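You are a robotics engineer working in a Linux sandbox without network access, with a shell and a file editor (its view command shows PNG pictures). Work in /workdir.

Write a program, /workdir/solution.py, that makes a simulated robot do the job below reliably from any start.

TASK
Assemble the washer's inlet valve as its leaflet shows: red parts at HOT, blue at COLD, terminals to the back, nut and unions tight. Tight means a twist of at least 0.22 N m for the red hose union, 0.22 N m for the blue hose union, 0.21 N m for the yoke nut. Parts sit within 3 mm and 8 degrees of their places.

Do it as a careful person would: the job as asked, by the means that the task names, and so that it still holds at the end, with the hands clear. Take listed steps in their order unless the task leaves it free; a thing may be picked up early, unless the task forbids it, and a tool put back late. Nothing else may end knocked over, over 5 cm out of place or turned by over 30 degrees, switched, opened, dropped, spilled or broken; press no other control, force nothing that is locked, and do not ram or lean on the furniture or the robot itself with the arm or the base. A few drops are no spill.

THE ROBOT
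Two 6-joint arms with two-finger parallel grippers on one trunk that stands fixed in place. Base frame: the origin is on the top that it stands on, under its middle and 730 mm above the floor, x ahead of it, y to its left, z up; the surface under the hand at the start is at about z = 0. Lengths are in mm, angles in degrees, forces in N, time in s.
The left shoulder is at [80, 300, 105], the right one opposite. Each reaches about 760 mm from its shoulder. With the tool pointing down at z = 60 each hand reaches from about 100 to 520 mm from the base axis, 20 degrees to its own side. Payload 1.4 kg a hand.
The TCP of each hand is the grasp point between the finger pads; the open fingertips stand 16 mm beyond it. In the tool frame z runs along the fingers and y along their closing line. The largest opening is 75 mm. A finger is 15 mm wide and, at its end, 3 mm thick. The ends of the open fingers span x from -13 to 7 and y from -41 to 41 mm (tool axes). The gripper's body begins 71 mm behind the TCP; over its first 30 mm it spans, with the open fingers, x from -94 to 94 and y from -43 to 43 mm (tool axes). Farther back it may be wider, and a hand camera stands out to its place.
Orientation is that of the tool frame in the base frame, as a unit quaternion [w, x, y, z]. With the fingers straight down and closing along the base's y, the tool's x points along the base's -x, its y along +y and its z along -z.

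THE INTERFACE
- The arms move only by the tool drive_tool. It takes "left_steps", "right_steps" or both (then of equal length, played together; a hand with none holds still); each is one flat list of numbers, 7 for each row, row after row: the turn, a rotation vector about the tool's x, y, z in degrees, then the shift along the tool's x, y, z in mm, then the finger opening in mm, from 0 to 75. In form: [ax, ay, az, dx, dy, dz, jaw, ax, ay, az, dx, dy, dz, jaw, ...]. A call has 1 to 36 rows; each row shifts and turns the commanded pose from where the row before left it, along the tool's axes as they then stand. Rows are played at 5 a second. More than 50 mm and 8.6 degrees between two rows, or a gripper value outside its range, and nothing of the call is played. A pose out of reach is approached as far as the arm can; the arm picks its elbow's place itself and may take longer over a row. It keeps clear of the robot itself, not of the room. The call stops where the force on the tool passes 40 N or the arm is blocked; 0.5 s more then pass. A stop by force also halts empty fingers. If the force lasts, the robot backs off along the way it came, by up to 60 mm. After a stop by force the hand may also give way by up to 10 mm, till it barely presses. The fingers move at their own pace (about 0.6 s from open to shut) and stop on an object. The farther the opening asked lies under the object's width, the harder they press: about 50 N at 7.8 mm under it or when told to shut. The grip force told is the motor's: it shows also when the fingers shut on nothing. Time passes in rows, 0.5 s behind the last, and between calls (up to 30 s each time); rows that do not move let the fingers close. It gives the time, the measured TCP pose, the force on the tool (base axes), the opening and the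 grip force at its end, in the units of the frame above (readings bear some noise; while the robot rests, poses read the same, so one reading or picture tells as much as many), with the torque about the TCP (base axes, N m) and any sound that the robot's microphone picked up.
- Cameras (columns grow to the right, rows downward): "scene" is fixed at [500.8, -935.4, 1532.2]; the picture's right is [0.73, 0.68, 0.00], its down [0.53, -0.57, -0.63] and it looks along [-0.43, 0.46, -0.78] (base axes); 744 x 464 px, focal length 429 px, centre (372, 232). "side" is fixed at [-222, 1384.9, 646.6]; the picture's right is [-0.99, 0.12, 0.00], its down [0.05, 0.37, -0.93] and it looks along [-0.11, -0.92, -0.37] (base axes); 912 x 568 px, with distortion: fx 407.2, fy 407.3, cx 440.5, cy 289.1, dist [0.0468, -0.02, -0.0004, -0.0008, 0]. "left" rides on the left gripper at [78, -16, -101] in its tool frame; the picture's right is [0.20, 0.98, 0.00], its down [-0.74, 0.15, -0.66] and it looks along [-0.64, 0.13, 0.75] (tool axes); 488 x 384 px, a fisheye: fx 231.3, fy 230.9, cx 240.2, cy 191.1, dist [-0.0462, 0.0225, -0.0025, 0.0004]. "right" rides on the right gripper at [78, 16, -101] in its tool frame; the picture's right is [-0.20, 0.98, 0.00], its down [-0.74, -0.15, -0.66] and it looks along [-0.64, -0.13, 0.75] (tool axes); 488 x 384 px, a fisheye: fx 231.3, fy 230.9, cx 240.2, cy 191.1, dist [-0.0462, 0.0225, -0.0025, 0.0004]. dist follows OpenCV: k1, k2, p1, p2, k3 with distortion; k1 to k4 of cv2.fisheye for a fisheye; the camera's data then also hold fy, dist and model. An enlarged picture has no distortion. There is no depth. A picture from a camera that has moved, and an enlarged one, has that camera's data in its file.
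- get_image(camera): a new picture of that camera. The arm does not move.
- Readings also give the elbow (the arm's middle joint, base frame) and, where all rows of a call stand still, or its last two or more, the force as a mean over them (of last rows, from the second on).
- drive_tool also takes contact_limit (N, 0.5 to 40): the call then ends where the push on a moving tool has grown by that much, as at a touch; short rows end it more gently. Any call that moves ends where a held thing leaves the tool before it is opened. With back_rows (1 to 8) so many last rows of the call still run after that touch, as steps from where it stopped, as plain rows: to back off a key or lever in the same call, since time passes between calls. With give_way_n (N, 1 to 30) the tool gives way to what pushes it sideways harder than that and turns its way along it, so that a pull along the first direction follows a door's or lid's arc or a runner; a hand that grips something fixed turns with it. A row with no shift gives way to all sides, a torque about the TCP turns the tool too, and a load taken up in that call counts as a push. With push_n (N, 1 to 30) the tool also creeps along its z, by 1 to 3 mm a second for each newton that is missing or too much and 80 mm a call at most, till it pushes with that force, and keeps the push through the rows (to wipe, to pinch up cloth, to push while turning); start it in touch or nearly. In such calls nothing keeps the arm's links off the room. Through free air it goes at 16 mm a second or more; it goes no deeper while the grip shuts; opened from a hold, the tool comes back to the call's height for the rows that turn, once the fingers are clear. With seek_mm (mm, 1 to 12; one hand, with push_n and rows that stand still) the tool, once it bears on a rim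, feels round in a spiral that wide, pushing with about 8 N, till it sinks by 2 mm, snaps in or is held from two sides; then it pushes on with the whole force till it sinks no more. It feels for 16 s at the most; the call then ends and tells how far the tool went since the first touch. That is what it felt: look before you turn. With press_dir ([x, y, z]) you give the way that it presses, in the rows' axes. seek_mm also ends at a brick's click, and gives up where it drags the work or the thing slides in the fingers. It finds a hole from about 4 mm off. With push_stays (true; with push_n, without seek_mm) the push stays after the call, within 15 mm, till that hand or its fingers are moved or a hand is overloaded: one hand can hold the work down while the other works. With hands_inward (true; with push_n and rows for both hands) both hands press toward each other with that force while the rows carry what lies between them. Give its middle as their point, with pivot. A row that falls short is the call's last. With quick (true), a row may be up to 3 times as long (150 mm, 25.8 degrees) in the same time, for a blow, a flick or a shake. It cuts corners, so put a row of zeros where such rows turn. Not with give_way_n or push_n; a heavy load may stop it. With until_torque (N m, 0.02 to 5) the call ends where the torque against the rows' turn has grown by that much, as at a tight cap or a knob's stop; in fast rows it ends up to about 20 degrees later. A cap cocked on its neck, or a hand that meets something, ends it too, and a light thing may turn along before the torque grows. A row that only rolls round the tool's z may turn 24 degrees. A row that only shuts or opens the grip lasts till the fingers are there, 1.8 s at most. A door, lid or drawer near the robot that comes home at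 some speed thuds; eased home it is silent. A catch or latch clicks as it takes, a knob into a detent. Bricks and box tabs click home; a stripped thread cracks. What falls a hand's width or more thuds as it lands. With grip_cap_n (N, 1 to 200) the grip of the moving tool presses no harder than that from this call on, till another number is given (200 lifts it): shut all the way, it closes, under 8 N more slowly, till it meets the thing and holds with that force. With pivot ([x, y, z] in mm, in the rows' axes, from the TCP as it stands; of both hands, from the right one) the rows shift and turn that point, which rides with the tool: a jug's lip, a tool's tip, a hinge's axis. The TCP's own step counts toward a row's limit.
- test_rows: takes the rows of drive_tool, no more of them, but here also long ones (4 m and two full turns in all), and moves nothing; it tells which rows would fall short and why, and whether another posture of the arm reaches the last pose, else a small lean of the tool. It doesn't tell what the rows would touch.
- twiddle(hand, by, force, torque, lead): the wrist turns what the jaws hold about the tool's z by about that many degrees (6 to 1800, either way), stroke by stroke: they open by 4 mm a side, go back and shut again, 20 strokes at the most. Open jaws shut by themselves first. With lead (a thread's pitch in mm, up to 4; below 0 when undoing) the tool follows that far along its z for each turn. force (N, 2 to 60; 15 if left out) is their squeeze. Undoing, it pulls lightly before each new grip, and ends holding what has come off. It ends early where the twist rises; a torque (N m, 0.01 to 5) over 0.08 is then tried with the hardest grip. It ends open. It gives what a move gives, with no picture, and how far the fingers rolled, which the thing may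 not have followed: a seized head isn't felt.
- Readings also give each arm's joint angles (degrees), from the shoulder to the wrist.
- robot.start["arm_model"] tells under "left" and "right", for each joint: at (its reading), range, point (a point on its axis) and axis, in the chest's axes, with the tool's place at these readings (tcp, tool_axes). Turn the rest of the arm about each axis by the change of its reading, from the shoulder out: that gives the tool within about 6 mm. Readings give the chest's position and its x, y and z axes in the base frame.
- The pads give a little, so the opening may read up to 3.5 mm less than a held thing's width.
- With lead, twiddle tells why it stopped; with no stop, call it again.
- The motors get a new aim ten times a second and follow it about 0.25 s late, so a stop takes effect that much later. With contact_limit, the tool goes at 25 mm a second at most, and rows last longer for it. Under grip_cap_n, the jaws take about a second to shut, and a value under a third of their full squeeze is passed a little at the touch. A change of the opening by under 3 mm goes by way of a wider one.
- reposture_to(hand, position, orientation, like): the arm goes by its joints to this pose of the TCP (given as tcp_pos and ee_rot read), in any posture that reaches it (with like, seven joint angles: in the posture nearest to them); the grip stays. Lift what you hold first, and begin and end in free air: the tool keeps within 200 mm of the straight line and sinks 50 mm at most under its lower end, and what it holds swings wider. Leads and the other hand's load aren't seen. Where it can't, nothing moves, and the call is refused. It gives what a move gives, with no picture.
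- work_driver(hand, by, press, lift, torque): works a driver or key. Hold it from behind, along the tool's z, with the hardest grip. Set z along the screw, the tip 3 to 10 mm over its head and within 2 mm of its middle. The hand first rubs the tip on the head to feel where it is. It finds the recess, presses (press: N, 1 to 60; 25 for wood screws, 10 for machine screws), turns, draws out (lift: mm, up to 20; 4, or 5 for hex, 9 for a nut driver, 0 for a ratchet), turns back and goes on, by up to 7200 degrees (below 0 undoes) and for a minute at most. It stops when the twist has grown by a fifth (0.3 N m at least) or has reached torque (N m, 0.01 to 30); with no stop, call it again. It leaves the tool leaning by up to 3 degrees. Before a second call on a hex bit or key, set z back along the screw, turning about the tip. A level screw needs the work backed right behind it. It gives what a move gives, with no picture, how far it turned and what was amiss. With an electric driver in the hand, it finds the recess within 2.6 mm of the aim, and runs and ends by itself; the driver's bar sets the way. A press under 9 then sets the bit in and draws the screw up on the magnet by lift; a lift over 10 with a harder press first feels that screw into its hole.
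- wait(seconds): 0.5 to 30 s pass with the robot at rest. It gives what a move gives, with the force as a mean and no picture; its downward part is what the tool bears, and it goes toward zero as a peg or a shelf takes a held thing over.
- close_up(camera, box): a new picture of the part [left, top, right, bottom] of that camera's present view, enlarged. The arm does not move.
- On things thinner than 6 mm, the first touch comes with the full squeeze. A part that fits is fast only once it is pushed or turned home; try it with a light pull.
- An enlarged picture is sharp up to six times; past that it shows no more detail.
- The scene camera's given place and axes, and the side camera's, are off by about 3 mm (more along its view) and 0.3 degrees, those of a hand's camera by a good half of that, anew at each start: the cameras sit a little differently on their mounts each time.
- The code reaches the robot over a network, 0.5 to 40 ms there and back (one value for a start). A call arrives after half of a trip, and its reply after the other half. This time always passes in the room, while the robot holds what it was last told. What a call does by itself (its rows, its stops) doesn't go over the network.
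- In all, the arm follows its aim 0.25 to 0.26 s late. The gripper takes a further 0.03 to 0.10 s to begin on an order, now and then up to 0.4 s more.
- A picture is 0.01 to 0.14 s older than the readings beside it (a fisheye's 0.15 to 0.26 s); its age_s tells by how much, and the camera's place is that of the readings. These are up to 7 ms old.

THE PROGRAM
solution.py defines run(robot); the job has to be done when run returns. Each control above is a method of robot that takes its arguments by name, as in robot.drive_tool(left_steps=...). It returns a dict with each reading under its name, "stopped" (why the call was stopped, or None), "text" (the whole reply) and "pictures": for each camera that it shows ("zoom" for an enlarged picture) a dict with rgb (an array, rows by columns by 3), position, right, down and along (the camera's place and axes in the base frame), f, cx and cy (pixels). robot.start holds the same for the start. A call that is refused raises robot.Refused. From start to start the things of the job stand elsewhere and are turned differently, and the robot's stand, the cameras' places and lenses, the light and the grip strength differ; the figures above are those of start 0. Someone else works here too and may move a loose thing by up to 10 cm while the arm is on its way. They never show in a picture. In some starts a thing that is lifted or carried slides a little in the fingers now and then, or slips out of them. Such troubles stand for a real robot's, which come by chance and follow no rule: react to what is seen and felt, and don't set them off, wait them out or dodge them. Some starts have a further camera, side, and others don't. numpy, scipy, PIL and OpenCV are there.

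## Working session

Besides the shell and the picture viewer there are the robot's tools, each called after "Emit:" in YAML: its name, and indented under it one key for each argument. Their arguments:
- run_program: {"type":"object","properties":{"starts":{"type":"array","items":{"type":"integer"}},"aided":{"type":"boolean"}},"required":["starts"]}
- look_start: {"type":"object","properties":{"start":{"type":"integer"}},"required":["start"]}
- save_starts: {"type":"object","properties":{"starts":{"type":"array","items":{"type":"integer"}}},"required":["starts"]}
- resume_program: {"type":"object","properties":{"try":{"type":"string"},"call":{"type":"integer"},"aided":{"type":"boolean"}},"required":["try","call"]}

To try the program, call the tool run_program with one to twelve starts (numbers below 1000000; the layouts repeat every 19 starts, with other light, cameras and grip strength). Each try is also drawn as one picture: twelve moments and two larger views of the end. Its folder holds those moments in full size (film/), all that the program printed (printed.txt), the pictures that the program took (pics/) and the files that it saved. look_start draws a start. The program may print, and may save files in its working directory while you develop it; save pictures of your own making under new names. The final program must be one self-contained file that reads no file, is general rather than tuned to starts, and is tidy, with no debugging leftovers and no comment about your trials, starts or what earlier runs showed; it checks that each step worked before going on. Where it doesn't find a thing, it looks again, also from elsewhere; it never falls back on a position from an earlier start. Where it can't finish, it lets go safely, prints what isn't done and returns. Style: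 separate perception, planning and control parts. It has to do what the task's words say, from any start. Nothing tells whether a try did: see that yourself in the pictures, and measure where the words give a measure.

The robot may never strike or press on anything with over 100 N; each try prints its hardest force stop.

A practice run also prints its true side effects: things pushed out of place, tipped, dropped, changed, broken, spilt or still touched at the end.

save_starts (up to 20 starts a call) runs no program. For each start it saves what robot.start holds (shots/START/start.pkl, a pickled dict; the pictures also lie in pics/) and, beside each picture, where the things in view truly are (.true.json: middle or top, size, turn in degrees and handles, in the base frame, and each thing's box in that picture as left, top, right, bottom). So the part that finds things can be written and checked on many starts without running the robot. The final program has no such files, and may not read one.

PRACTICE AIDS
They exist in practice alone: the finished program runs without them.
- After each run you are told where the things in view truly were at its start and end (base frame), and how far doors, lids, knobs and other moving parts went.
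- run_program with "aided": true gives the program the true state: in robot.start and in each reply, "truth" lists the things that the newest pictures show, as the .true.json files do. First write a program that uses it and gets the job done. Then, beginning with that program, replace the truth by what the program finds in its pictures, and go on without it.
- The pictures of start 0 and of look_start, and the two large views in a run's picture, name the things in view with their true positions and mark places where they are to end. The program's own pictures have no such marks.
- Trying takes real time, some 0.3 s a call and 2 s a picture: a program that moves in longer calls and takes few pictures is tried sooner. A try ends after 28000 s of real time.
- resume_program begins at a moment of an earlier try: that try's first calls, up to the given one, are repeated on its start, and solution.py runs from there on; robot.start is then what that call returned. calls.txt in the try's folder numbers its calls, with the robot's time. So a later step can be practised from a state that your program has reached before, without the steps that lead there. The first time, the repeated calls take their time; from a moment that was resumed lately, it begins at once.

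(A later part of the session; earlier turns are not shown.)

```bash
cd /workdir; for s in 18 37 56 75; do echo "--- $s"; sed -n '/diaphragm at COLD call/,$p' runs/048_start$s/out.txt | grep -E "plan|draw|^==|^[a-z]|shut|short" | cut -c1-210; done
```

```text
--- 18
== diaphragm at COLD call 134 t 189.6 real 261 cpu 70 pics 81 MB 290
   plan right staging at [ 195. -362.    8.] tilt 37 lean 40 stroke 0.0 [-45.   2. 133.  58. -22. -15.] [ 73.  11. 129.  45.  33. -76.]
     draw 0 width 25.8 freedom 5.1
      [137] drive_tool right hand out of reach, approached as far as the arm can: row 4 (row 4: joint 4 at its end (1 is at the shoulder); short by 9.0 mm and 1.0 degrees)
diaphragm at COLD: it is not where it was
== diaphragm at COLD call 142 t 201.7 real 274 cpu 73 pics 84 MB 290
   plan right staging at [ 192. -362.    8.] tilt 36 lean 40 stroke 0.0 [-48.   2. 133.  59. -23. -14.] [ 73.  11. 129.  46.  33. -76.]
     draw 0 width 25.8 freedom 3.6
   plan right staging at [ 193. -360.    8.] tilt 36 lean 40 stroke 0.0 [-47.   3. 133.  59. -23. -13.] [ 73.  11. 129.  46.  33. -76.]
     draw 0 width 25.8 freedom 3.6
     shut F [ 0.1 -2.4  4.4] M [-0.08  0.04  0.07] w 24.8 ff 26.5
   plan right final at [ 261. -119.   13.] tilt 0 lean 5 stroke 0.0 [ 30.   3. 122.  53.  -7.  88.] [17. 33. 76. 69. -6. 92.]
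     draw 0 width 16.5 freedom 30.0
   plan right final at [ 261. -118.   13.] tilt 1 lean 5 stroke 0.0 [ 55.   4. 121.  53.   3. -82.] [17. 33. 76. 69. -6. 92.]
     draw 0 width 16.5 freedom 35.4
     shut F [-0.6 -0.7 -0.4] M [ 0.01  0.04 -0.01] w 14.9 ff 27.3
end call 192 t 289.0 real 371 cpu 87 pics 98 MB 290
--- 37
== diaphragm at COLD call 140 t 196.3 real 270 cpu 73 pics 82 MB 363
   plan right staging at [ 197. -361.    8.] tilt 37 lean 40 stroke 0.0 [-44.   2. 133.  58. -22. -15.] [ 71.  20. 117.  56.  30. -62.]
     draw 0 width 25.8 freedom 5.5
      [143] drive_tool right hand out of reach, approached as far as the arm can: row 10 (row 10: joint 4 at its end (1 is at the shoulder); short by 23.0 mm and 4.0 degrees)
diaphragm at COLD: it is not where it was
== diaphragm at COLD call 148 t 209.2 real 283 cpu 75 pics 85 MB 363
   plan right staging at [ 192. -360.    9.] tilt 36 lean 40 stroke 0.0 [-48.   3. 133.  59. -23. -14.] [ 71.  20. 117.  56.  30. -62.]
     draw 0 width 25.8 freedom 3.9
   plan right staging at [ 194. -359.   10.] tilt 36 lean 40 stroke 0.0 [-38.  -2. 134.  58. -16. -15.] [ 71.  20. 117.  56.  30. -62.]
     draw 0 width 25.8 freedom 3.7
     shut F [-1.1 -2.1  9.9] M [ 0.11 -0.11  0.01] w 25.0 ff 26.9
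   plan right final at [ 261. -118.   17.] tilt 0 lean 5 stroke 0.0 [ 30.   3. 122.  53.  -7.  87.] [17. 33. 76. 68. -7. 91.]
     draw 0 width 16.5 freedom 30.6
   plan right final at [ 261. -115.   13.] tilt 0 lean 5 stroke 0.0 [ 30.   3. 122.  52.  -7.  88.] [17. 33. 76. 68. -7. 91.]
     draw 0 width 16.5 freedom 30.3
     shut F [-0.5  0.9 -0.8] M [-0.02 -0.03 -0.03] w 15.0 ff 26.7
end call 203 t 296.0 real 391 cpu 94 pics 100 MB 363
--- 56
== diaphragm at COLD call 134 t 184.6 real 244 cpu 61 pics 80 MB 287
   plan right staging at [ 197. -361.    8.] tilt 37 lean 40 stroke 0.0 [-44.   2. 134.  58. -22. -15.] [ 73.  10. 130.  45.  33. -77.]
     draw 0 width 25.8 freedom 4.5
      [137] drive_tool right hand out of reach, approached as far as the arm can: row 16 (row 16: joint 4 at its end (1 is at the shoulder); short by 10.0 mm and 2.0 degrees)
diaphragm at COLD: it is not where it was
== diaphragm at COLD call 142 t 196.9 real 257 cpu 64 pics 83 MB 290
   plan right staging at [ 195. -363.    8.] tilt 36 lean 40 stroke 0.0 [-44.   1. 134.  58. -21. -14.] [ 72.  10. 130.  45.  33. -77.]
     draw 0 width 25.8 freedom 4.3
   plan right staging at [ 195. -362.    9.] tilt 36 lean 40 stroke 0.0 [-44.   1. 133.  59. -21. -14.] [ 72.  10. 130.  45.  33. -77.]
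     draw 0 width 25.8 freedom 4.6
     shut F [ 0.  -3.5  5.6] M [ 0.04 -0.02 -0.02] w 24.6 ff 27.5
   plan right final at [ 265. -123.   15.] tilt 0 lean 5 stroke 0.0 [ 29.   3. 122.  53.  -7.  87.] [17. 33. 76. 69. -7. 91.]
     draw 0 width 16.5 freedom 31.4
   plan right final at [ 267. -122.   13.] tilt 0 lean 5 stroke 0.0 [ 54.   4. 121.  52.   3. -84.] [17. 33. 76. 69. -7. 91.]
     draw 0 width 16.5 freedom 34.5
     shut F [-0.9  0.6  0.1] M [ 0.02 -0.03 -0.01] w 15.2 ff 26.1
end call 202 t 298.7 real 381 cpu 78 pics 99 MB 290
--- 75
== diaphragm at COLD call 134 t 178.3 real 240 cpu 55 pics 79 MB 286
   plan right staging at [ 196. -359.    8.] tilt 37 lean 40 stroke 0.0 [-44.   1. 134.  58. -22. -15.] [ 71.  20. 117.  56.  30. -62.]
     draw 0 width 25.8 freedom 4.4
      [137] drive_tool right hand out of reach, approached as far as the arm can: row 7 (row 7: joint 4 at its end (1 is at the shoulder); short by 9.0 mm and 2.0 degrees)
diaphragm at COLD: it is not where it was
== diaphragm at COLD call 142 t 190.2 real 252 cpu 58 pics 82 MB 286
   plan right staging at [ 193. -359.    9.] tilt 36 lean 40 stroke 0.0 [-45.   1. 134.  59. -21. -14.] [ 71.  20. 117.  57.  30. -62.]
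     draw 0 width 25.8 freedom 4.2
   plan right staging at [ 194. -359.   10.] tilt 36 lean 40 stroke 0.0 [-44.   1. 133.  59. -21. -14.] [ 71.  20. 117.  57.  30. -62.]
     draw 0 width 25.8 freedom 4.6
diaphragm at COLD: it is not where it was
== diaphragm at COLD call 159 t 208.7 real 277 cpu 63 pics 89 MB 287
   plan right final at [ 150. -270.    1.] tilt 0 lean 25 stroke 0.0 [ -7.  -1. 139.  63. -10.  19.] [  9.  35.  79.  66. -27.  83.]
     draw 0 width 16.5 freedom 9.3
   plan right final at [ 146. -270.    3.] tilt 0 lean 35 stroke 0.0 [ -9.   9. 135.  67. -12.  15.] [  6.  27.  97.  49. -36.  97.]
     draw 0 width 16.5 freedom 8.3
     shut F [ 2.4  1.1 -0.5] M [ 0.01  0.04 -0.01] w 14.8 ff 26.8
end call 193 t 253.7 real 326 cpu 69 pics 99 MB 287
```

```bash
cd /workdir; cat build.sh; ./build.sh; cd dev; python3 lint.py; cd ..; wc -l solution.py; diff old/final_044.py solution.py
```

```text
#!/bin/bash
cd /workdir; cat src/*.py "$@" > solution.py; python3 -c "compile(open('solution.py').read(),'s','exec')"; wc -l solution.py
2313 solution.py
undefined set()
unused ['_', 'run']
attrs []
2313 solution.py
337c337,339
<                                                           lathe([(42, 0), (42, 60), (56, 60), (56, 150)], x=60, y=y))])
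---
>                                                           lathe([(42, 0), (42, 150)], x=60, y=y))])
> # The shoulders overhang the stand: they block the view, but the fingers can reach in under them.
> STAND_WITH_SHOULDERS = Shape([*STAND.solids, *(lathe([(56, 60), (56, 150)], x=60, y=y) for y in (300, -300))])
665a668,676
>     def believed(self, trust):
>         """The fitted parts, and those candidates that were seen well enough."""
>         return [thing for thing in self.things if thing.step or thing.trust >= trust and thing in self.candidates(thing.kind)]
> 
>     def distrust_loose_parts(self, factor):
>         for thing in self.things:
>             if not thing.step:
>                 thing.trust *= factor
> 
981c992
<     pixels = pixels[view.behind([bench.leaflet, (STAND, np.eye(4))]).shows(view.on_level(pixels, 0))]
---
>     pixels = pixels[view.behind([bench.leaflet, (STAND_WITH_SHOULDERS, np.eye(4))]).shows(view.on_level(pixels, 0))]
1372c1383
<                 for grip, hold in zip(grips, holds) for draw in (0, -8, 8, -15, 15)
---
>                 for grip, hold in zip(grips, holds) for draw in (0, -8, 8, -15, 15, -21, 21)
1767d1777
<         self.seek_leaflet()
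1777,1779c1787,1789
<     def search(self, kinds, near=None):
<         """Looks for missing parts of some kinds: first round a place, then on the board and ever farther off it."""
<         points = search_points(self.bench, 180)
---
>     def search(self, kind, near=None):
>         """Looks for the missing parts of a kind: round a place, on the board, farther off, and among the other parts."""
>         bench, points = self.bench, search_points(self.bench, 180)
1781,1783c1791,1797
<         for area in [*areas, search_points(self.bench, 80)]:
<             self.survey(area, lambda: not set(kinds) & set(self.bench.missing(TRUSTED)))
<         self.survey(points, lambda: not set(kinds) & set(self.bench.missing()))
---
>         for area in [*areas, search_points(bench, 80)]:
>             self.survey(area, lambda: kind not in bench.missing(TRUSTED))
>         self.survey(points, lambda: kind not in bench.missing())
>         if kind in bench.missing(TRUSTED):
>             # It may have been taken for a part of another kind.
>             bench.distrust_loose_parts(TRUSTED)
>             self.take_stock()
1803c1817
<         return self.station.other(arm).body() + [(STAND, np.eye(4)), (self.bench.assembly(), self.bench.valve)]
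---
>         return self.station.other(arm).body() + [(STAND_WITH_SHOULDERS, np.eye(4)), (self.bench.assembly(), self.bench.valve)]
1824c1838
<         """Takes a closer look at each unknown thing that a view shows in an area, and enters the parts among them."""
---
>         """Takes a closer look at each unknown or doubtful thing that a view shows in an area, and enters the parts among them."""
1831c1845
<             known = [(thing.kind.shape, thing.pose) for thing in bench.things]
---
>             known = [(thing.kind.shape, thing.pose) for thing in bench.believed(TRUSTED)]
1850c1864
<         part.pose, part.trust = part.kind.respun(found.pose, part.pose), max(part.trust, found.trust)
---
>         part.pose, part.trust = part.kind.respun(found.pose, part.pose), max(part.trust, found.trust, TRUSTED)
1864c1878
<         self.search([part.kind], place)
---
>         self.search(part.kind, place)
2148a2163
>                     self.scout.seek_leaflet()
2214c2229
<             self.scout.search([step.kind])
---
>             self.scout.search(step.kind)
```

```bash
cd /workdir; cat src/h_planning.py src/i_transfers.py src/j_arm.py
```

```text
# =============================================================================
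# Planning: free space
# =============================================================================

TALLEST_LOOSE = 62.0


@lru_cache(maxsize=None)
def hand_clouds(side, opening):
    """Points on the fingers, and on the rest of the hand with its camera."""
    tips = fingers(opening)
    near, far = tips.cloud(2.5), tips.cloud(6)
    return (np.vstack([tips.vertices, near[near[:, 2] > 2], far]),
            np.vstack([PALM.vertices, PALM.cloud(12), CAMERAS[side].vertices, CAMERAS[side].cloud(10)]))


def hand_clearance(relief, side, tools, opening, headroom=np.inf):
    tips, body = hand_clouds(side, round(opening))
    return np.minimum(relief.clearance(tools, tips, headroom), 1.5 * relief.clearance(tools, body) - 4)


def between(a, b):
    """Joint readings from one posture to another, in small steps."""
    return np.linspace(a, b, int(np.abs(b - a).max() / 1.5) + 2)


def comes_clear(room, margin):
    """Whether the room along a path never falls short of a margin, unless it does at first and grows from there."""
    return room[-1] >= margin and np.all(room >= np.minimum(np.maximum.accumulate(room), margin))


def plan_route(arm, goal, opening, relief):
    """Joint readings over the start and over a goal, between which the hand clears everything; or None.

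    The hand rises as it is, and takes on the new opening as it crosses over.
    """
    ends = np.array([arm.q, goal])
    tools, load = arm.tool_at(ends), arm.load_cloud()
    tips = np.vstack([fingers(arm.jaw).vertices, fingers(opening).vertices, load])

    def leg(a, b, openings):
        path = arm.tool_at(between(a, b))
        room = np.min([relief.clearance(path, load), *(hand_clearance(relief, arm.side, path, width) for width in openings)], 0)
        return path, room, norm(np.diff(path[:, :3, 3], axis=0)) @ (1 + np.maximum(18 - room[1:], 0) ** 2 / 10)

    def route(heights):
        lifts = np.maximum(heights - apply(tools, tips)[..., 2].min(1), 0)
        above = np.where(lifts[:, None] > 1, drawn_in(arm.readings_for(raised(tools, lifts))), ends)
        _, rising, rise = leg(ends[0], above[0], [arm.jaw])
        path, crossing, cross = leg(*above, {arm.jaw, opening})
        _, sinking, sink = leg(above[1], ends[1], [opening])
        under_way = path[norm(path[:, None, :2, 3] - tools[:, :2, 3]).min(1) > 20]
        clear = comes_clear(rising, 0) and comes_clear(crossing, 5) and min(crossing.min(), sinking.min()) >= 0
        return [(rise + cross + sink, above)] if clear and np.all(apply(under_way, tips)[..., 2] > TALLEST_LOOSE) else []

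    levels = [0, *(TALLEST_LOOSE + np.array([8, 25, 45, 70, 100, 140]))]
    for choices in (zip(levels, levels), permutations(levels, 2)):
        routes = [found for heights in choices for found in route(np.array(heights))]
        if routes:
            return min(routes, key=lambda found: found[0])[1]
    return None


def lookouts(arm, point, distances, rolls, leans, cants=(0,)):
    """Tool poses whose camera has a point in the free part of its picture."""
    distance, roll, lean, cant = grid(distances, rolls, leans, cants)
    R = hand_axes(heading(point - arm_base(arm.side)) + roll, lean, cant)
    sight = arm.mount[:3, 3] + np.outer(distance, unit([-0.33, 0.1 * arm.side, 0.94]))
    return pose(point - rotate(R, sight), R)


def usable(arm, tools, relief, margin=12):
    """Which tool poses are within reach and clear of everything."""
    good = (freedom(arm.side, arm.readings_for(tools)) > 3) & (tools[:, 2, 3] > TALLEST_LOOSE + 35)
    if good.any():
        good[good] = np.min([hand_clearance(relief, arm.side, tools[good], width) for width in (NARROW, WIDE_OPEN)], 0) >= margin
    return good


def watch_post(arm, valve, relief):
    """A tool pose from which an arm sees the seats from its own side and leaves the valve to the other."""
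    distance, bearing, rise, yaw, lean, cant = grid([300, 340, 380, 420], [50, 60], [30, 38], range(-10, 60, 10),
                                                    [0, 15, 30], [-20, 0, 20])
    eyes = apply(valve, distance[:, None] * np.c_[-cos(bearing) * cos(rise), arm.side * sin(bearing) * cos(rise), sin(rise)])
    R = hand_axes(heading(valve[:3, 0]) - arm.side * yaw, lean, cant)
    tools = pose(eyes - rotate(R, arm.mount[:3, 3]), R)
    seats = apply(valve, np.column_stack(grid([-55, 55], [-70, 0, 70], [0, 70])))
    hand = apply(inverse(valve) @ tools, np.vstack([PALM.vertices, fingers(NARROW).vertices]))
    apart = (arm.side * hand[..., 1]).min(1)
    good = usable(arm, tools, relief, 18) & arm.sees(tools, seats, NARROW).all(1) & (apart > 175)
    cost = distance - 0.5 * np.minimum(apart, 220) + 0.3 * np.abs(cant) - bearing + rise
    return tools[np.argmin(np.where(good, cost, np.inf))] if good.any() else None


def hover(arm, tool, relief):
    """A tool pose over another one with the open fingers clear of everything, as far as the arm reaches."""
    lowest = apply(tool, fingers(WIDE_OPEN).vertices)[:, 2].min()
    distances = max(TALLEST_LOOSE + 8 - lowest, 35) + np.array([[0], [20], [45]])
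    tools = arm.tool_at(drawn_in(arm.readings_for(backed_off(tool, distances))))
    room = np.minimum(hand_clearance(relief, arm.side, tools, WIDE_OPEN), relief.clearance(tools, FINGERTIP[None]) + 5)
    return tools[np.argmax(np.minimum(room, 8))]


def varied(arm, tools, count):
    """So many of the tool poses, as unlike each other in posture as can be, in the order of a short tour."""
    q = arm.readings_for(tools)
    chosen = [np.argmin(norm(q - arm.q))]
    while len(chosen) < min(count, len(q)):
        chosen.append(np.argmax(norm(q[:, None] - q[chosen]).min(1)))
    tour = [chosen.pop(0)]
    while chosen:
        tour.append(chosen.pop(np.argmin(norm(q[chosen] - q[tour[-1]]))))
    return tools[tour]


def search_points(bench, margin):
    """Points on and round the board at which parts may lie within reach."""
    x, y = grid(np.arange(-205 - margin, 126 + margin, 20.0), np.arange(-380 - margin, 381 + margin, 20.0))
    points = apply(bench.board, np.c_[x, y, np.zeros(len(x))])
    points[:, 2] = bench.ground.height(points) + 10.0
    reach = np.min([norm(points - arm_base(side)) for side in SIDES.values()], 0)
    return points[(points[:, 0] > 90) & (points[:, 2] < VALVE_TOP + 12) & (reach > 75) & (reach < 610)]


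def in_plain_view(eyes, points):
    """Which points are near enough to each eye, and seen steeply enough."""
    rays = eyes[..., None, :] - points
    return (norm(rays) < 430) & (angle_between(rays, UP) < 42)


def plan_look(arm, points, worth, relief, blockers):
    """The tool pose from which the camera sees the greatest worth of points, and that worth."""
    bearing, out, height, lean, roll = grid(range(-60, 46, 15), [120, 200, 280, 360, 440], [130, 190, 250],
                                            [-10, 10, 30], [-80, -40, 0, 40, 80])
    bearing, out, roll = (bearing + RANDOM.uniform(-7, 7)) * arm.side, out + RANDOM.uniform(-30, 30), roll + RANDOM.uniform(-20, 20)
    tools = pose(arm_base(arm.side) + np.c_[out * cos(bearing), out * sin(bearing), height],
                 turn('z', bearing) @ turn('y', -lean) @ turn('z', roll) @ DOWN)
    tools = tools[(np.abs(tools[:, 1, 3]) < 520) & (tools[:, 0, 3] > 130)]
    tools = tools[usable(arm, tools, relief, 18)]
    eyes, q = (tools @ arm.mount)[:, :3, 3], arm.readings_for(tools)
    seen = in_plain_view(eyes, points)
    ease = np.exp(-np.abs(q - arm.q).max(1) / 400)
    rough = np.argsort(-(seen @ worth) * ease)[:150]
    seen = seen[rough] & arm.sees(tools[rough], points, NARROW)
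    best, most = None, 0.0
    for k in np.argsort(-(seen @ worth) * ease[rough])[:12]:
        i = rough[k]
        view = View.whole(arm.first_picture, tools[i] @ arm.mount, blockers + [(links(arm.side, q[i]), np.eye(4))])
        gain = worth[seen[k]] @ view.shows(points[seen[k]]) * ease[i]
        if gain > most:
            best, most = tools[i], gain
    return best, most


# =============================================================================
# Planning: which arm takes a part how, and where to
# =============================================================================

JAW_PLAY, STROKE_PLAY = 7.0, 18.0
SPINS = np.arange(0, 360, 15)

# grip: the tool's pose in the part's frame; goal: the part's seat if final, else a pose on the board;
# stroke: how far a threaded part can be turned from there in one go.
Transfer = namedtuple('Transfer', 'arm hold grip goal final stroke', defaults=(0,))


def backed_off(tools, distance):
    """Tool poses drawn up along the planes of their finger pads."""
    closing = tools[..., :3, 1]
    return shifted(tools, distance * unit(UP - closing * closing[..., 2:]))


def efforts(arm, holds, tools, relief, lift, play=JAW_PLAY, reserve=2.0):
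    """How awkward it is to hold a part at these tool poses, one row for each grip, and to rise from there."""
    lean = 180 - tilt(tools)
    good = (lean < 48) & (np.abs(tools[..., 2, 1]) < sin(30))
    room, clearance = np.full(good.shape, reserve), np.zeros(good.shape)
    good[good] = joint_room(arm.readings_for(tools[good])) > 2
    room[good] = np.min([freedom(arm.side, arm.readings_for(backed_off(tools[good], up))) for up in (0, lift)], 0)
    for hold in set(holds):
        chosen = (room > reserve) & np.array([other == hold for other in holds])[:, None]
        if chosen.any():
            clearance[chosen] = hand_clearance(relief, arm.side, tools[chosen], hold.width + play, headroom=-0.5)
    drawbacks = np.array([[hold.drawback] for hold in holds])
    with np.errstate(divide='ignore'):
        return 20 / np.maximum(room - reserve, 0) + 6 / np.maximum(clearance - 0.5, 0) + (lean / 20) ** 2 + drawbacks


def seating(arm, step, seat, relief):
    """For each grip: the least effort at the seat, the part's spin there, and the stroke for a thread."""
    kind, lift = step.kind, step.entry - step.drop + 10
    spins = SPINS if step.twist else SPINS[SPINS % kind.period == 0]
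    tools = raised(seat, step.drop) @ spin(spins) @ kind.grips[:, None]
    costs = efforts(arm, kind.holds, tools, relief, lift, STROKE_PLAY if step.twist else JAW_PLAY)
    if not step.twist:
        return costs.min(1), spins[costs.argmin(1)], np.zeros(len(costs))
    strokes = np.array([60, 120, 180])
    costs = np.hstack([np.max([np.roll(costs, k, 1) for k in range(stroke // 15 + 1)], 0) + 720 / stroke for stroke in strokes])
    best = costs.argmin(1)
    return costs.min(1) - 6, spins[best % len(spins)], strokes[best // len(spins)]


def free_spots(bench, relief, count):
    """Poses on bare board that both arms reach, with the most room around them."""
    x, y = grid(np.arange(-190, 0, 6.0), np.arange(-260, 261, 6.0))
    points = apply(bench.board, np.c_[x, y, np.full(len(x), BOARD_TOP - VALVE_TOP)])
    bare = np.uint8(relief.levels[0] == BOARD_TOP)
    room = cv2.distanceTransform(bare, cv2.DIST_L2, 3)[relief.cells(points)]
    reach = np.max([norm(points - arm_base(side)) for side in SIDES.values()], 0)
    merit, spots = np.minimum(room, 45) - 0.1 * np.maximum(reach - 400, 0), []
    for _ in range(count):
        spots.append(points[np.argmax(merit)])
        merit[norm(points - spots[-1]) < 50] = -np.inf
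    return pose(np.array(spots))


def set_downs(kind, grips):
    """For each grip, the most upright pose in which the hand can put a part on a level, and its tilt."""
    lean = arctan(grips[:, 2, 0], -grips[:, 2, 2])
    tipped = np.sign(lean) * np.maximum(np.abs(lean) - 35, 0)
    return grounded(kind, pose(R=rotation(grips[:, :3, 1] * -tipped[:, None]))), np.abs(tipped)


def pinches(part):
    """Grips from any side on a part as it lies, good enough to carry it, and their holds."""
    hold, axes = part.kind.holds[-1], hand_axes(*grid(SPINS, range(-45, 46, 15)))
    tips = pose(apply(part.pose, [0, 0, (hold.low + hold.high) / 2]), axes) @ pose([0, 0, 3.5])
    grips, holds = [], []
    for tool in inverse(part.pose) @ tips @ pose(-FINGERTIP):
        x, y, _ = apply(inverse(tool), part.kind.cloud).T
        y = y[(-22 < x) & (x < 9)]
        grips.append(tool @ pose([0, (y.min() + y.max()) / 2, 0]))
        holds.append(hold._replace(width=2 * np.ceil(np.ptp(y) / 2), exact=False))
    for hold, grip in zip(part.kind.holds, part.kind.grips):
        grips += list(spin(SPINS[SPINS % part.kind.period == 0]) @ grip)
        holds += [hold._replace(exact=False)] * (len(grips) - len(holds))
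    return np.array(grips), holds


def with_draws(grips, holds):
    """Some grips as they are and also off centre, so that one finger reaches farther than the hand could."""
    variants = [(grip @ pose([0, draw, 0]), hold._replace(width=hold.width + 2 * abs(draw), drawback=abs(draw) / 8, draw=draw))
                for grip, hold in zip(grips, holds) for draw in (0, -8, 8, -15, 15, -21, 21)
                if hold.width + 2 * abs(draw) + JAW_PLAY <= WIDE_OPEN]
    return np.array([grip for grip, _ in variants]), [hold for _, hold in variants]


class TransferPlanner:
    """Finds the easiest way to a part's seat, or else to a spot on the board from which there is one.

    The favourite arm is preferred, and after each mishap other grips are.
    """

    def __init__(self, arms, bench, part, step, mishaps, favourite):
        self.arms, self.bench, self.part, self.kind, self.seat = arms, bench, part, part.kind, bench.seat(step)
        self.relief, self.mishaps, self.favourite = Relief(bench.shapes(without=part)), mishaps, favourite
        self.alike = spin(SPINS[SPINS % self.kind.period == 0])
        self.picks = {arm: self.pick_efforts(arm, part.pose) for arm in arms}
        self.seatings = {arm: seating(arm, step, self.seat, self.relief) for arm in arms}
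        self.set_down, tipped = set_downs(self.kind, self.kind.grips)
        self.toppling = 4 + (tipped / self.kind.tipping) ** 2 * 30 + 20 * (tipped > 0.8 * self.kind.tipping)
        self.toppling[tipped > max(tilt(part.pose) - 30, 0)] = np.inf

    def best(self):
        """The transfer to begin with, or None."""
        options = []
        for ways, good_enough in ((self.seating, 10), (self.standing_up, 50), (self.moving_over, np.inf)):
            options += ways()
            if min(cost for cost, _ in options) < good_enough:
                return min(options, key=lambda option: option[0] - 5 * (option[1].arm is self.favourite))[1]
        return None

    def pick_efforts(self, arm, place):
        return efforts(arm, self.kind.holds, place @ self.alike @ self.kind.grips[:, None], self.relief, 40)

    def whims(self, arm, count):
        return 2 * self.mishaps * np.random.default_rng([self.mishaps, self.arms.index(arm)]).random(count)

    def option(self, arm, costs, goals, final):
        """The cost and the transfer of the best grip, given each grip's cost after the pick and its goal."""
        costs = costs + self.picks[arm].min(1) + self.whims(arm, len(costs))
        i = np.argmin(costs)
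        spun = self.alike[self.picks[arm][i].argmin()]
        return costs[i], Transfer(arm, self.kind.holds[i], spun @ self.kind.grips[i], goals[i] @ inverse(spun), final,
                                  self.seatings[arm][2][i])

    def seating(self):
        return [self.option(arm, costs, self.seat @ spin(spins), True) for arm, (costs, spins, _) in self.seatings.items()]

    def standing_up(self):
        kind = self.kind
        for spot in free_spots(self.bench, self.relief, 2):
            stands = spot @ spin(SPINS)
            onward = np.min([efforts(arm, kind.holds, stands @ kind.grips[:, None], self.relief, 40) + costs[:, None]
                             for arm, (costs, _, _) in self.seatings.items()], (0, 1))
            onward = np.tile(onward.reshape(len(self.alike), -1).min(0), len(self.alike))
            for arm in self.arms:
                costs = efforts(arm, kind.holds, stands @ (self.set_down @ kind.grips)[:, None], self.relief, 20) + onward
                yield self.option(arm, costs.min(1) + self.toppling, stands[costs.argmin(1)] @ self.set_down, False)

    def moving_over(self):
        """Laying the part down as it lies now, at a spot and in a heading where it is easier to take."""
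        part, (grips, holds) = self.part, with_draws(*pinches(self.part))
        places = free_spots(self.bench, self.relief, 1) @ spin(SPINS[::2]) @ grounded(part.kind, pose(R=part.pose[:3, :3]))
        onward = np.array([min((self.pick_efforts(arm, place).min(1) + np.minimum(self.toppling + 12, costs)).min()
                               for arm, (costs, _, _) in self.seatings.items()) for place in places])
        skew = np.minimum(((90 - angle_between(grips[:, :3, 1], UP)) / 12) ** 2, 15)
        for arm in self.arms:
            picks = efforts(arm, holds, part.pose @ grips[:, None], self.relief, 30, reserve=-1.0 - min(2 * self.mishaps, 5))[:, 0]
            picks += skew + self.whims(arm, len(skew))
            for i in np.argsort(picks)[:40]:
                costs = picks[i] + efforts(arm, [holds[i]], places[None] @ grips[i], self.relief, 20)[0] + onward + 10
                yield costs.min(), Transfer(arm, holds[i], grips[i], places[costs.argmin()], False)


def plan_squaring(arms, bench, coil):
    """The easiest transfer that turns a coil under the yoke back to its heading, or None."""
    (grips, holds), seat = grips_for([COIL_UNDER_YOKE]), bench.seat(coil.step)
    tools, relief = np.array([coil.pose, seat]) @ grips[:, None], Relief(bench.shapes(without=coil))
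    costs = np.array([efforts(arm, holds, tools, relief, 30).max(1) for arm in arms])
    arm, grip = np.unravel_index(costs.argmin(), costs.shape)
    return Transfer(arms[arm], holds[grip], grips[grip], seat, True) if np.isfinite(costs.min()) else None


def plan_set_down(arm, bench, relief):
    """A tool pose that puts the part in the hand on bare board, or None."""
    grip = inverse(arm.load_pose)
    tools = (free_spots(bench, relief, 3)[:, None] @ spin(SPINS) @ set_downs(arm.load.kind, grip[None])[0] @ grip).reshape(-1, 4, 4)
    tools = raised(tools, np.maximum(BOARD_TOP + 0.5 - apply(tools, fingers(arm.opening).vertices)[..., 2].min(1), 0))
    good = freedom(arm.side, arm.readings_for(np.array([tools, raised(tools, 20)]))).min(0) > 2
    good &= hand_clearance(relief, arm.side, tools, arm.opening + JAW_PLAY, headroom=-2) >= 2
    return tools[np.argmin(np.where(good, norm(arm.readings_for(tools) - arm.q), np.inf))] if good.any() else None


def roomy_opening(arm, tool, width, relief):
    """The widest of some openings round a part that leaves the fingers clear of its neighbours."""
    for play in (28, 20, 13):
        if hand_clearance(relief, arm.side, tool[None], width + play + 6, headroom=-0.5)[0] > 0:
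            return width + play
    return width + JAW_PLAY


# =============================================================================
# Control: one arm with its gripper and camera
# =============================================================================

class Trouble(Exception):
    """Something did not come off."""


class Arm:
    """Its tool poses are true ones: read poses set right by the calibration and by a local correction."""

    def __init__(self, robot, name, calibration):
        self.robot, self.name, self.side, self.calibration = robot, name, SIDES[name], calibration
        self.reading, self.jaw, self.correction = robot.start, WIDE_OPEN, np.eye(4)
        self.load, self.load_pose, self.load_width = None, None, 0.0
        self.first_picture = robot.start['pictures'][name]
        self.lens = Lens.of(self.first_picture)
        self.mount = camera_mount(self.first_picture, self.read_pose, self.opening)

    def read(self, what):
        return np.asarray(self.reading[f'{self.name}_{what}'], float)

    @property
    def read_pose(self):
        return pose(self.read('tcp_pos'), Rotation.from_quat(np.roll(self.read('ee_rot'), -1)).as_matrix())

    @property
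    def q(self):
        return joints(self.side, self.read_pose)

    @property
    def tool(self):
        return self.tool_at(self.q)

    @property
    def opening(self):
        return float(self.read('gripper_width'))

    def twist_about(self, axis):
        """The torque on the tool about an upright axis, in N m."""
        lever = (self.tool - axis)[:3, 3] / 1000
        return (self.read('ft_torque') + np.cross(lever, self.read('contact_force')))[2]

    def tool_at(self, q):
        return self.correction @ self.calibration.tool(self.side, q)

    def readings_for(self, tool):
        return self.calibration.readings(self.side, inverse(self.correction) @ tool)

    def load_cloud(self):
        """Points on the part in the hand, in the tool frame."""
        return np.zeros((0, 3)) if self.load is None else apply(self.load_pose, self.load.kind.cloud)

    def hand(self):
        return [(fingers(self.opening, margin=0.5), self.tool), (PALM, self.tool)]

    def body(self):
        return self.hand() + [(CAMERAS[self.side], self.tool), (links(self.side, self.q), np.eye(4))]

    def sees(self, tools, points, opening):
        """For each tool pose, which points are well inside the picture and clear of the fingers."""
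        view = View.whole(self.first_picture, self.mount, [(fingers(opening, margin=2), np.eye(4)), (PALM, np.eye(4))])
        view.valid = cv2.erode(view.valid, np.ones((25, 25)), borderValue=0)
        return view.shows(apply(inverse(tools), points).reshape(-1, 3)).reshape(len(tools), -1)

    def close_up(self, point, width):
        """An enlarged view that spans about this many mm around a point. A box too near the rim isn't enlarged."""
        camera = self.tool @ self.mount
        local = apply(inverse(camera), point)
        half = np.clip(self.lens.f[0] * np.arctan(width / 2 / norm(local)), 41, 150)
        aside = self.lens.project(local) - self.lens.centre
        middle = self.lens.centre + unit(aside) * min(norm(aside), 265 - 1.2 * half)
        middle = np.clip(middle, half, np.array(self.first_picture['rgb'].shape[1::-1]) - half)
        for _ in range(6):
            reply = self.robot.close_up(camera=self.name, box=[int(v) for v in (*(middle - half), *(middle + half))])
            if reply['pictures']['zoom']['f'] > 0.65 * self.lens.f[0]:
                break
            middle, half = middle + 0.1 * (self.lens.centre - middle), 0.95 * half
        return View.enlarged(reply['pictures']['zoom'], camera, self.hand(), self.lens.rays(middle), 1.22 * half / self.lens.f[0])

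    def play(self, path, **options):
        """Plays one row for each set of joint readings in the path. Only a move that feels its way may be stopped."""
        poses = forward(self.side, np.vstack([self.q, path]))
        steps = inverse(poses[:-1]) @ poses[1:]
        rows = np.c_[rotation_vector(steps[:, :3, :3]), steps[:, :3, 3], np.full(len(steps), self.jaw)].round(4)
        for first in range(0, len(rows), 36):
            steps = {f'{self.name}_steps': rows[first:first + 36].ravel().tolist()}
            self.reading = self.robot.drive_tool(**steps, **options)
            if self.load:
                self.load.pose = self.tool @ self.load_pose
                if self.opening < self.load_width - 6:
                    self.load = None
                    raise Trouble('it slipped out of the fingers')
            if self.reading['stopped']:
                if options.keys() & {'contact_limit', 'until_torque', 'push_n'}:
                    return
                raise Trouble(self.reading['stopped'])

    def rows_along(self, way, stride, sweep=8.0):
        """Joint readings along way(shares), no more than stride mm and sweep degrees apart."""
        poses = forward(self.side, way(np.linspace(0, 1, 33)))
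        steps = difference(poses[1:], poses[:-1])
        count = int(32 * max(norm(steps[:, :3]).max() / stride, norm(steps[:, 3:]).max() / sweep)) + 1
        return way(np.linspace(0, 1, count + 1)[1:])

    def travel(self, stops):
        path, here = [], self.q
        for stop in stops:
            if norm(stop - here) > 0.1:
                path += [*self.rows_along(lambda shares: here + np.outer(shares, stop - here), 30), stop]
                here = stop
        self.play(path or [here])

    def follow(self, tools_at, stride, sweep=8.0, rest=1, **options):
        """Moves the tool along the poses tools_at(shares), and rests for some rows."""
        path = self.rows_along(lambda shares: self.readings_for(tools_at(shares)), stride, sweep)
        if joint_room(path).min() < min(joint_room(self.q), 0) - 0.5:
            raise Trouble('a move is out of reach')
        self.play([*path] + [path[-1]] * rest, **options)

    def line(self, goal, stride=20, **options):
        """Moves the tool straight to a pose."""
        start = self.tool
        step = difference(goal, start)
        self.follow(lambda shares: nudged(start, np.outer(shares, step)), stride, **options)

    def swivel(self, axis, degrees, lift=0.0, **options):
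        """Turns the tool about an upright axis; the lift comes early on."""
        start = inverse(axis) @ self.tool
        self.follow(lambda shares: raised(axis @ spin(degrees * shares) @ start, lift * np.minimum(5 * shares, 1)), 20, **options)

    def settle(self, goal, within, tries=4, **options):
        """Repeats a short move until the readings show the tool close to a pose, or pressing on something."""
        free = self.read('contact_force')
        for _ in range(tries):
            off, push = difference(goal, self.tool), norm(self.read('contact_force') - free)
            if norm(off[:3] * [1, 1, 0.6]) < within and norm(off[3:]) < 1.2 or push > options.get('contact_limit', np.inf):
                return
            self.line(goal, **options)

    def pushing(self, force):
        """The options that make a move press straight down."""
        lower = inverse(self.read_pose) @ forward(self.side, self.readings_for(raised(self.tool, -10)))
        return {'push_n': force, 'press_dir': unit(lower[:3, 3]).tolist()}

    def press(self, force, **options):
        self.play([self.q] * 5, **self.pushing(force), **options)

    def wriggle(self, step, twist, force):
        """Makes a small step for nudged() while pressing down, and twists the load to and fro so that it slides."""
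        shares, axis = np.linspace(0, 1, 17)[1:], pose(self.load.pose[:3, 3])
        twists = axis @ spin(twist * sin(720 * shares)) @ inverse(axis)
        path = self.readings_for(twists @ nudged(self.tool, np.outer(np.minimum(1.3 * shares, 1), step)))
        self.play([*path, path[-1]], **self.pushing(force))

    def rise(self, height):
        """Draws the tool up between its finger pads' planes, as far as the arm reaches."""
        start = self.tool
        path = self.rows_along(lambda shares: within_limits(self.readings_for(backed_off(start, height * shares[:, None]))), 15)
        path = np.vstack([self.q, path])
        top = np.argmax(self.tool_at(path)[:, 2, 3])
        self.play([*path[1:top + 1], path[top]])

    def squeeze(self, force):
        self.jaw = 0.0
        self.play([self.q] * 2, grip_cap_n=force)

    def take(self, part, load_pose):
        self.load, self.load_pose, self.load_width = part, load_pose, self.opening

    def let_go(self, opening):
        self.jaw, self.load = min(opening, WIDE_OPEN), None
        self.play([self.q], grip_cap_n=200)


class Station:
    """The two arms at the bench, and their moves through free space."""

    PARKED = np.array([25.0, -20, 105, 70, 0, 0])

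    def __init__(self, robot):
        self.calibration, self.bench, self.watcher = Calibration(), None, None
        self.arms = [Arm(robot, name, self.calibration) for name in SIDES]

    def other(self, arm):
        return self.arms[arm is self.arms[0]]

    def relief(self, arm):
        """All that an arm and its load have to keep clear of."""
        shapes = self.bench.shapes(without=arm.load) if self.bench else [(STAND, np.eye(4))]
        return Relief(shapes + self.other(arm).body())

    def reach(self, arm, tool, opening=None):
        """Takes a hand to a pose, and to another opening if one is given. Tells whether there was a clear way."""
        goal, opening = arm.readings_for(tool), arm.jaw if opening is None else opening
        above = plan_route(arm, goal, opening, self.relief(arm)) if freedom(arm.side, goal) > -1 else None
        if above is None:
            return False
        if self.watcher is arm:
            self.watcher = None
        stops = [*above, goal]
        if opening != arm.jaw:
            arm.travel([stops.pop(0)])
            arm.jaw = opening
        arm.travel(stops)
        return True

    def go(self, arm, tool, opening=None):
        if not self.reach(arm, tool, opening):
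            raise Trouble('there is no clear way')

    def park(self, arm):
        q = self.PARKED * [arm.side, 1, 1, 1, 1, 1]
        if norm(arm.q - q) > 8 and not self.reach(arm, arm.tool_at(q)):
            arm.rise(30)
            self.go(arm, arm.tool_at(q))

    def post(self, arm):
        """Takes an arm to where it watches the other's work at the valve."""
        if self.watcher is not arm:
            arm.correction = np.eye(4)
            tool = watch_post(arm, self.bench.valve, Relief(self.bench.fixtures()))
            if tool is None:
                raise Trouble('there is no place to watch the valve from')
            if norm(difference(tool, arm.tool)) > 10:
                self.go(arm, tool, NARROW)
```

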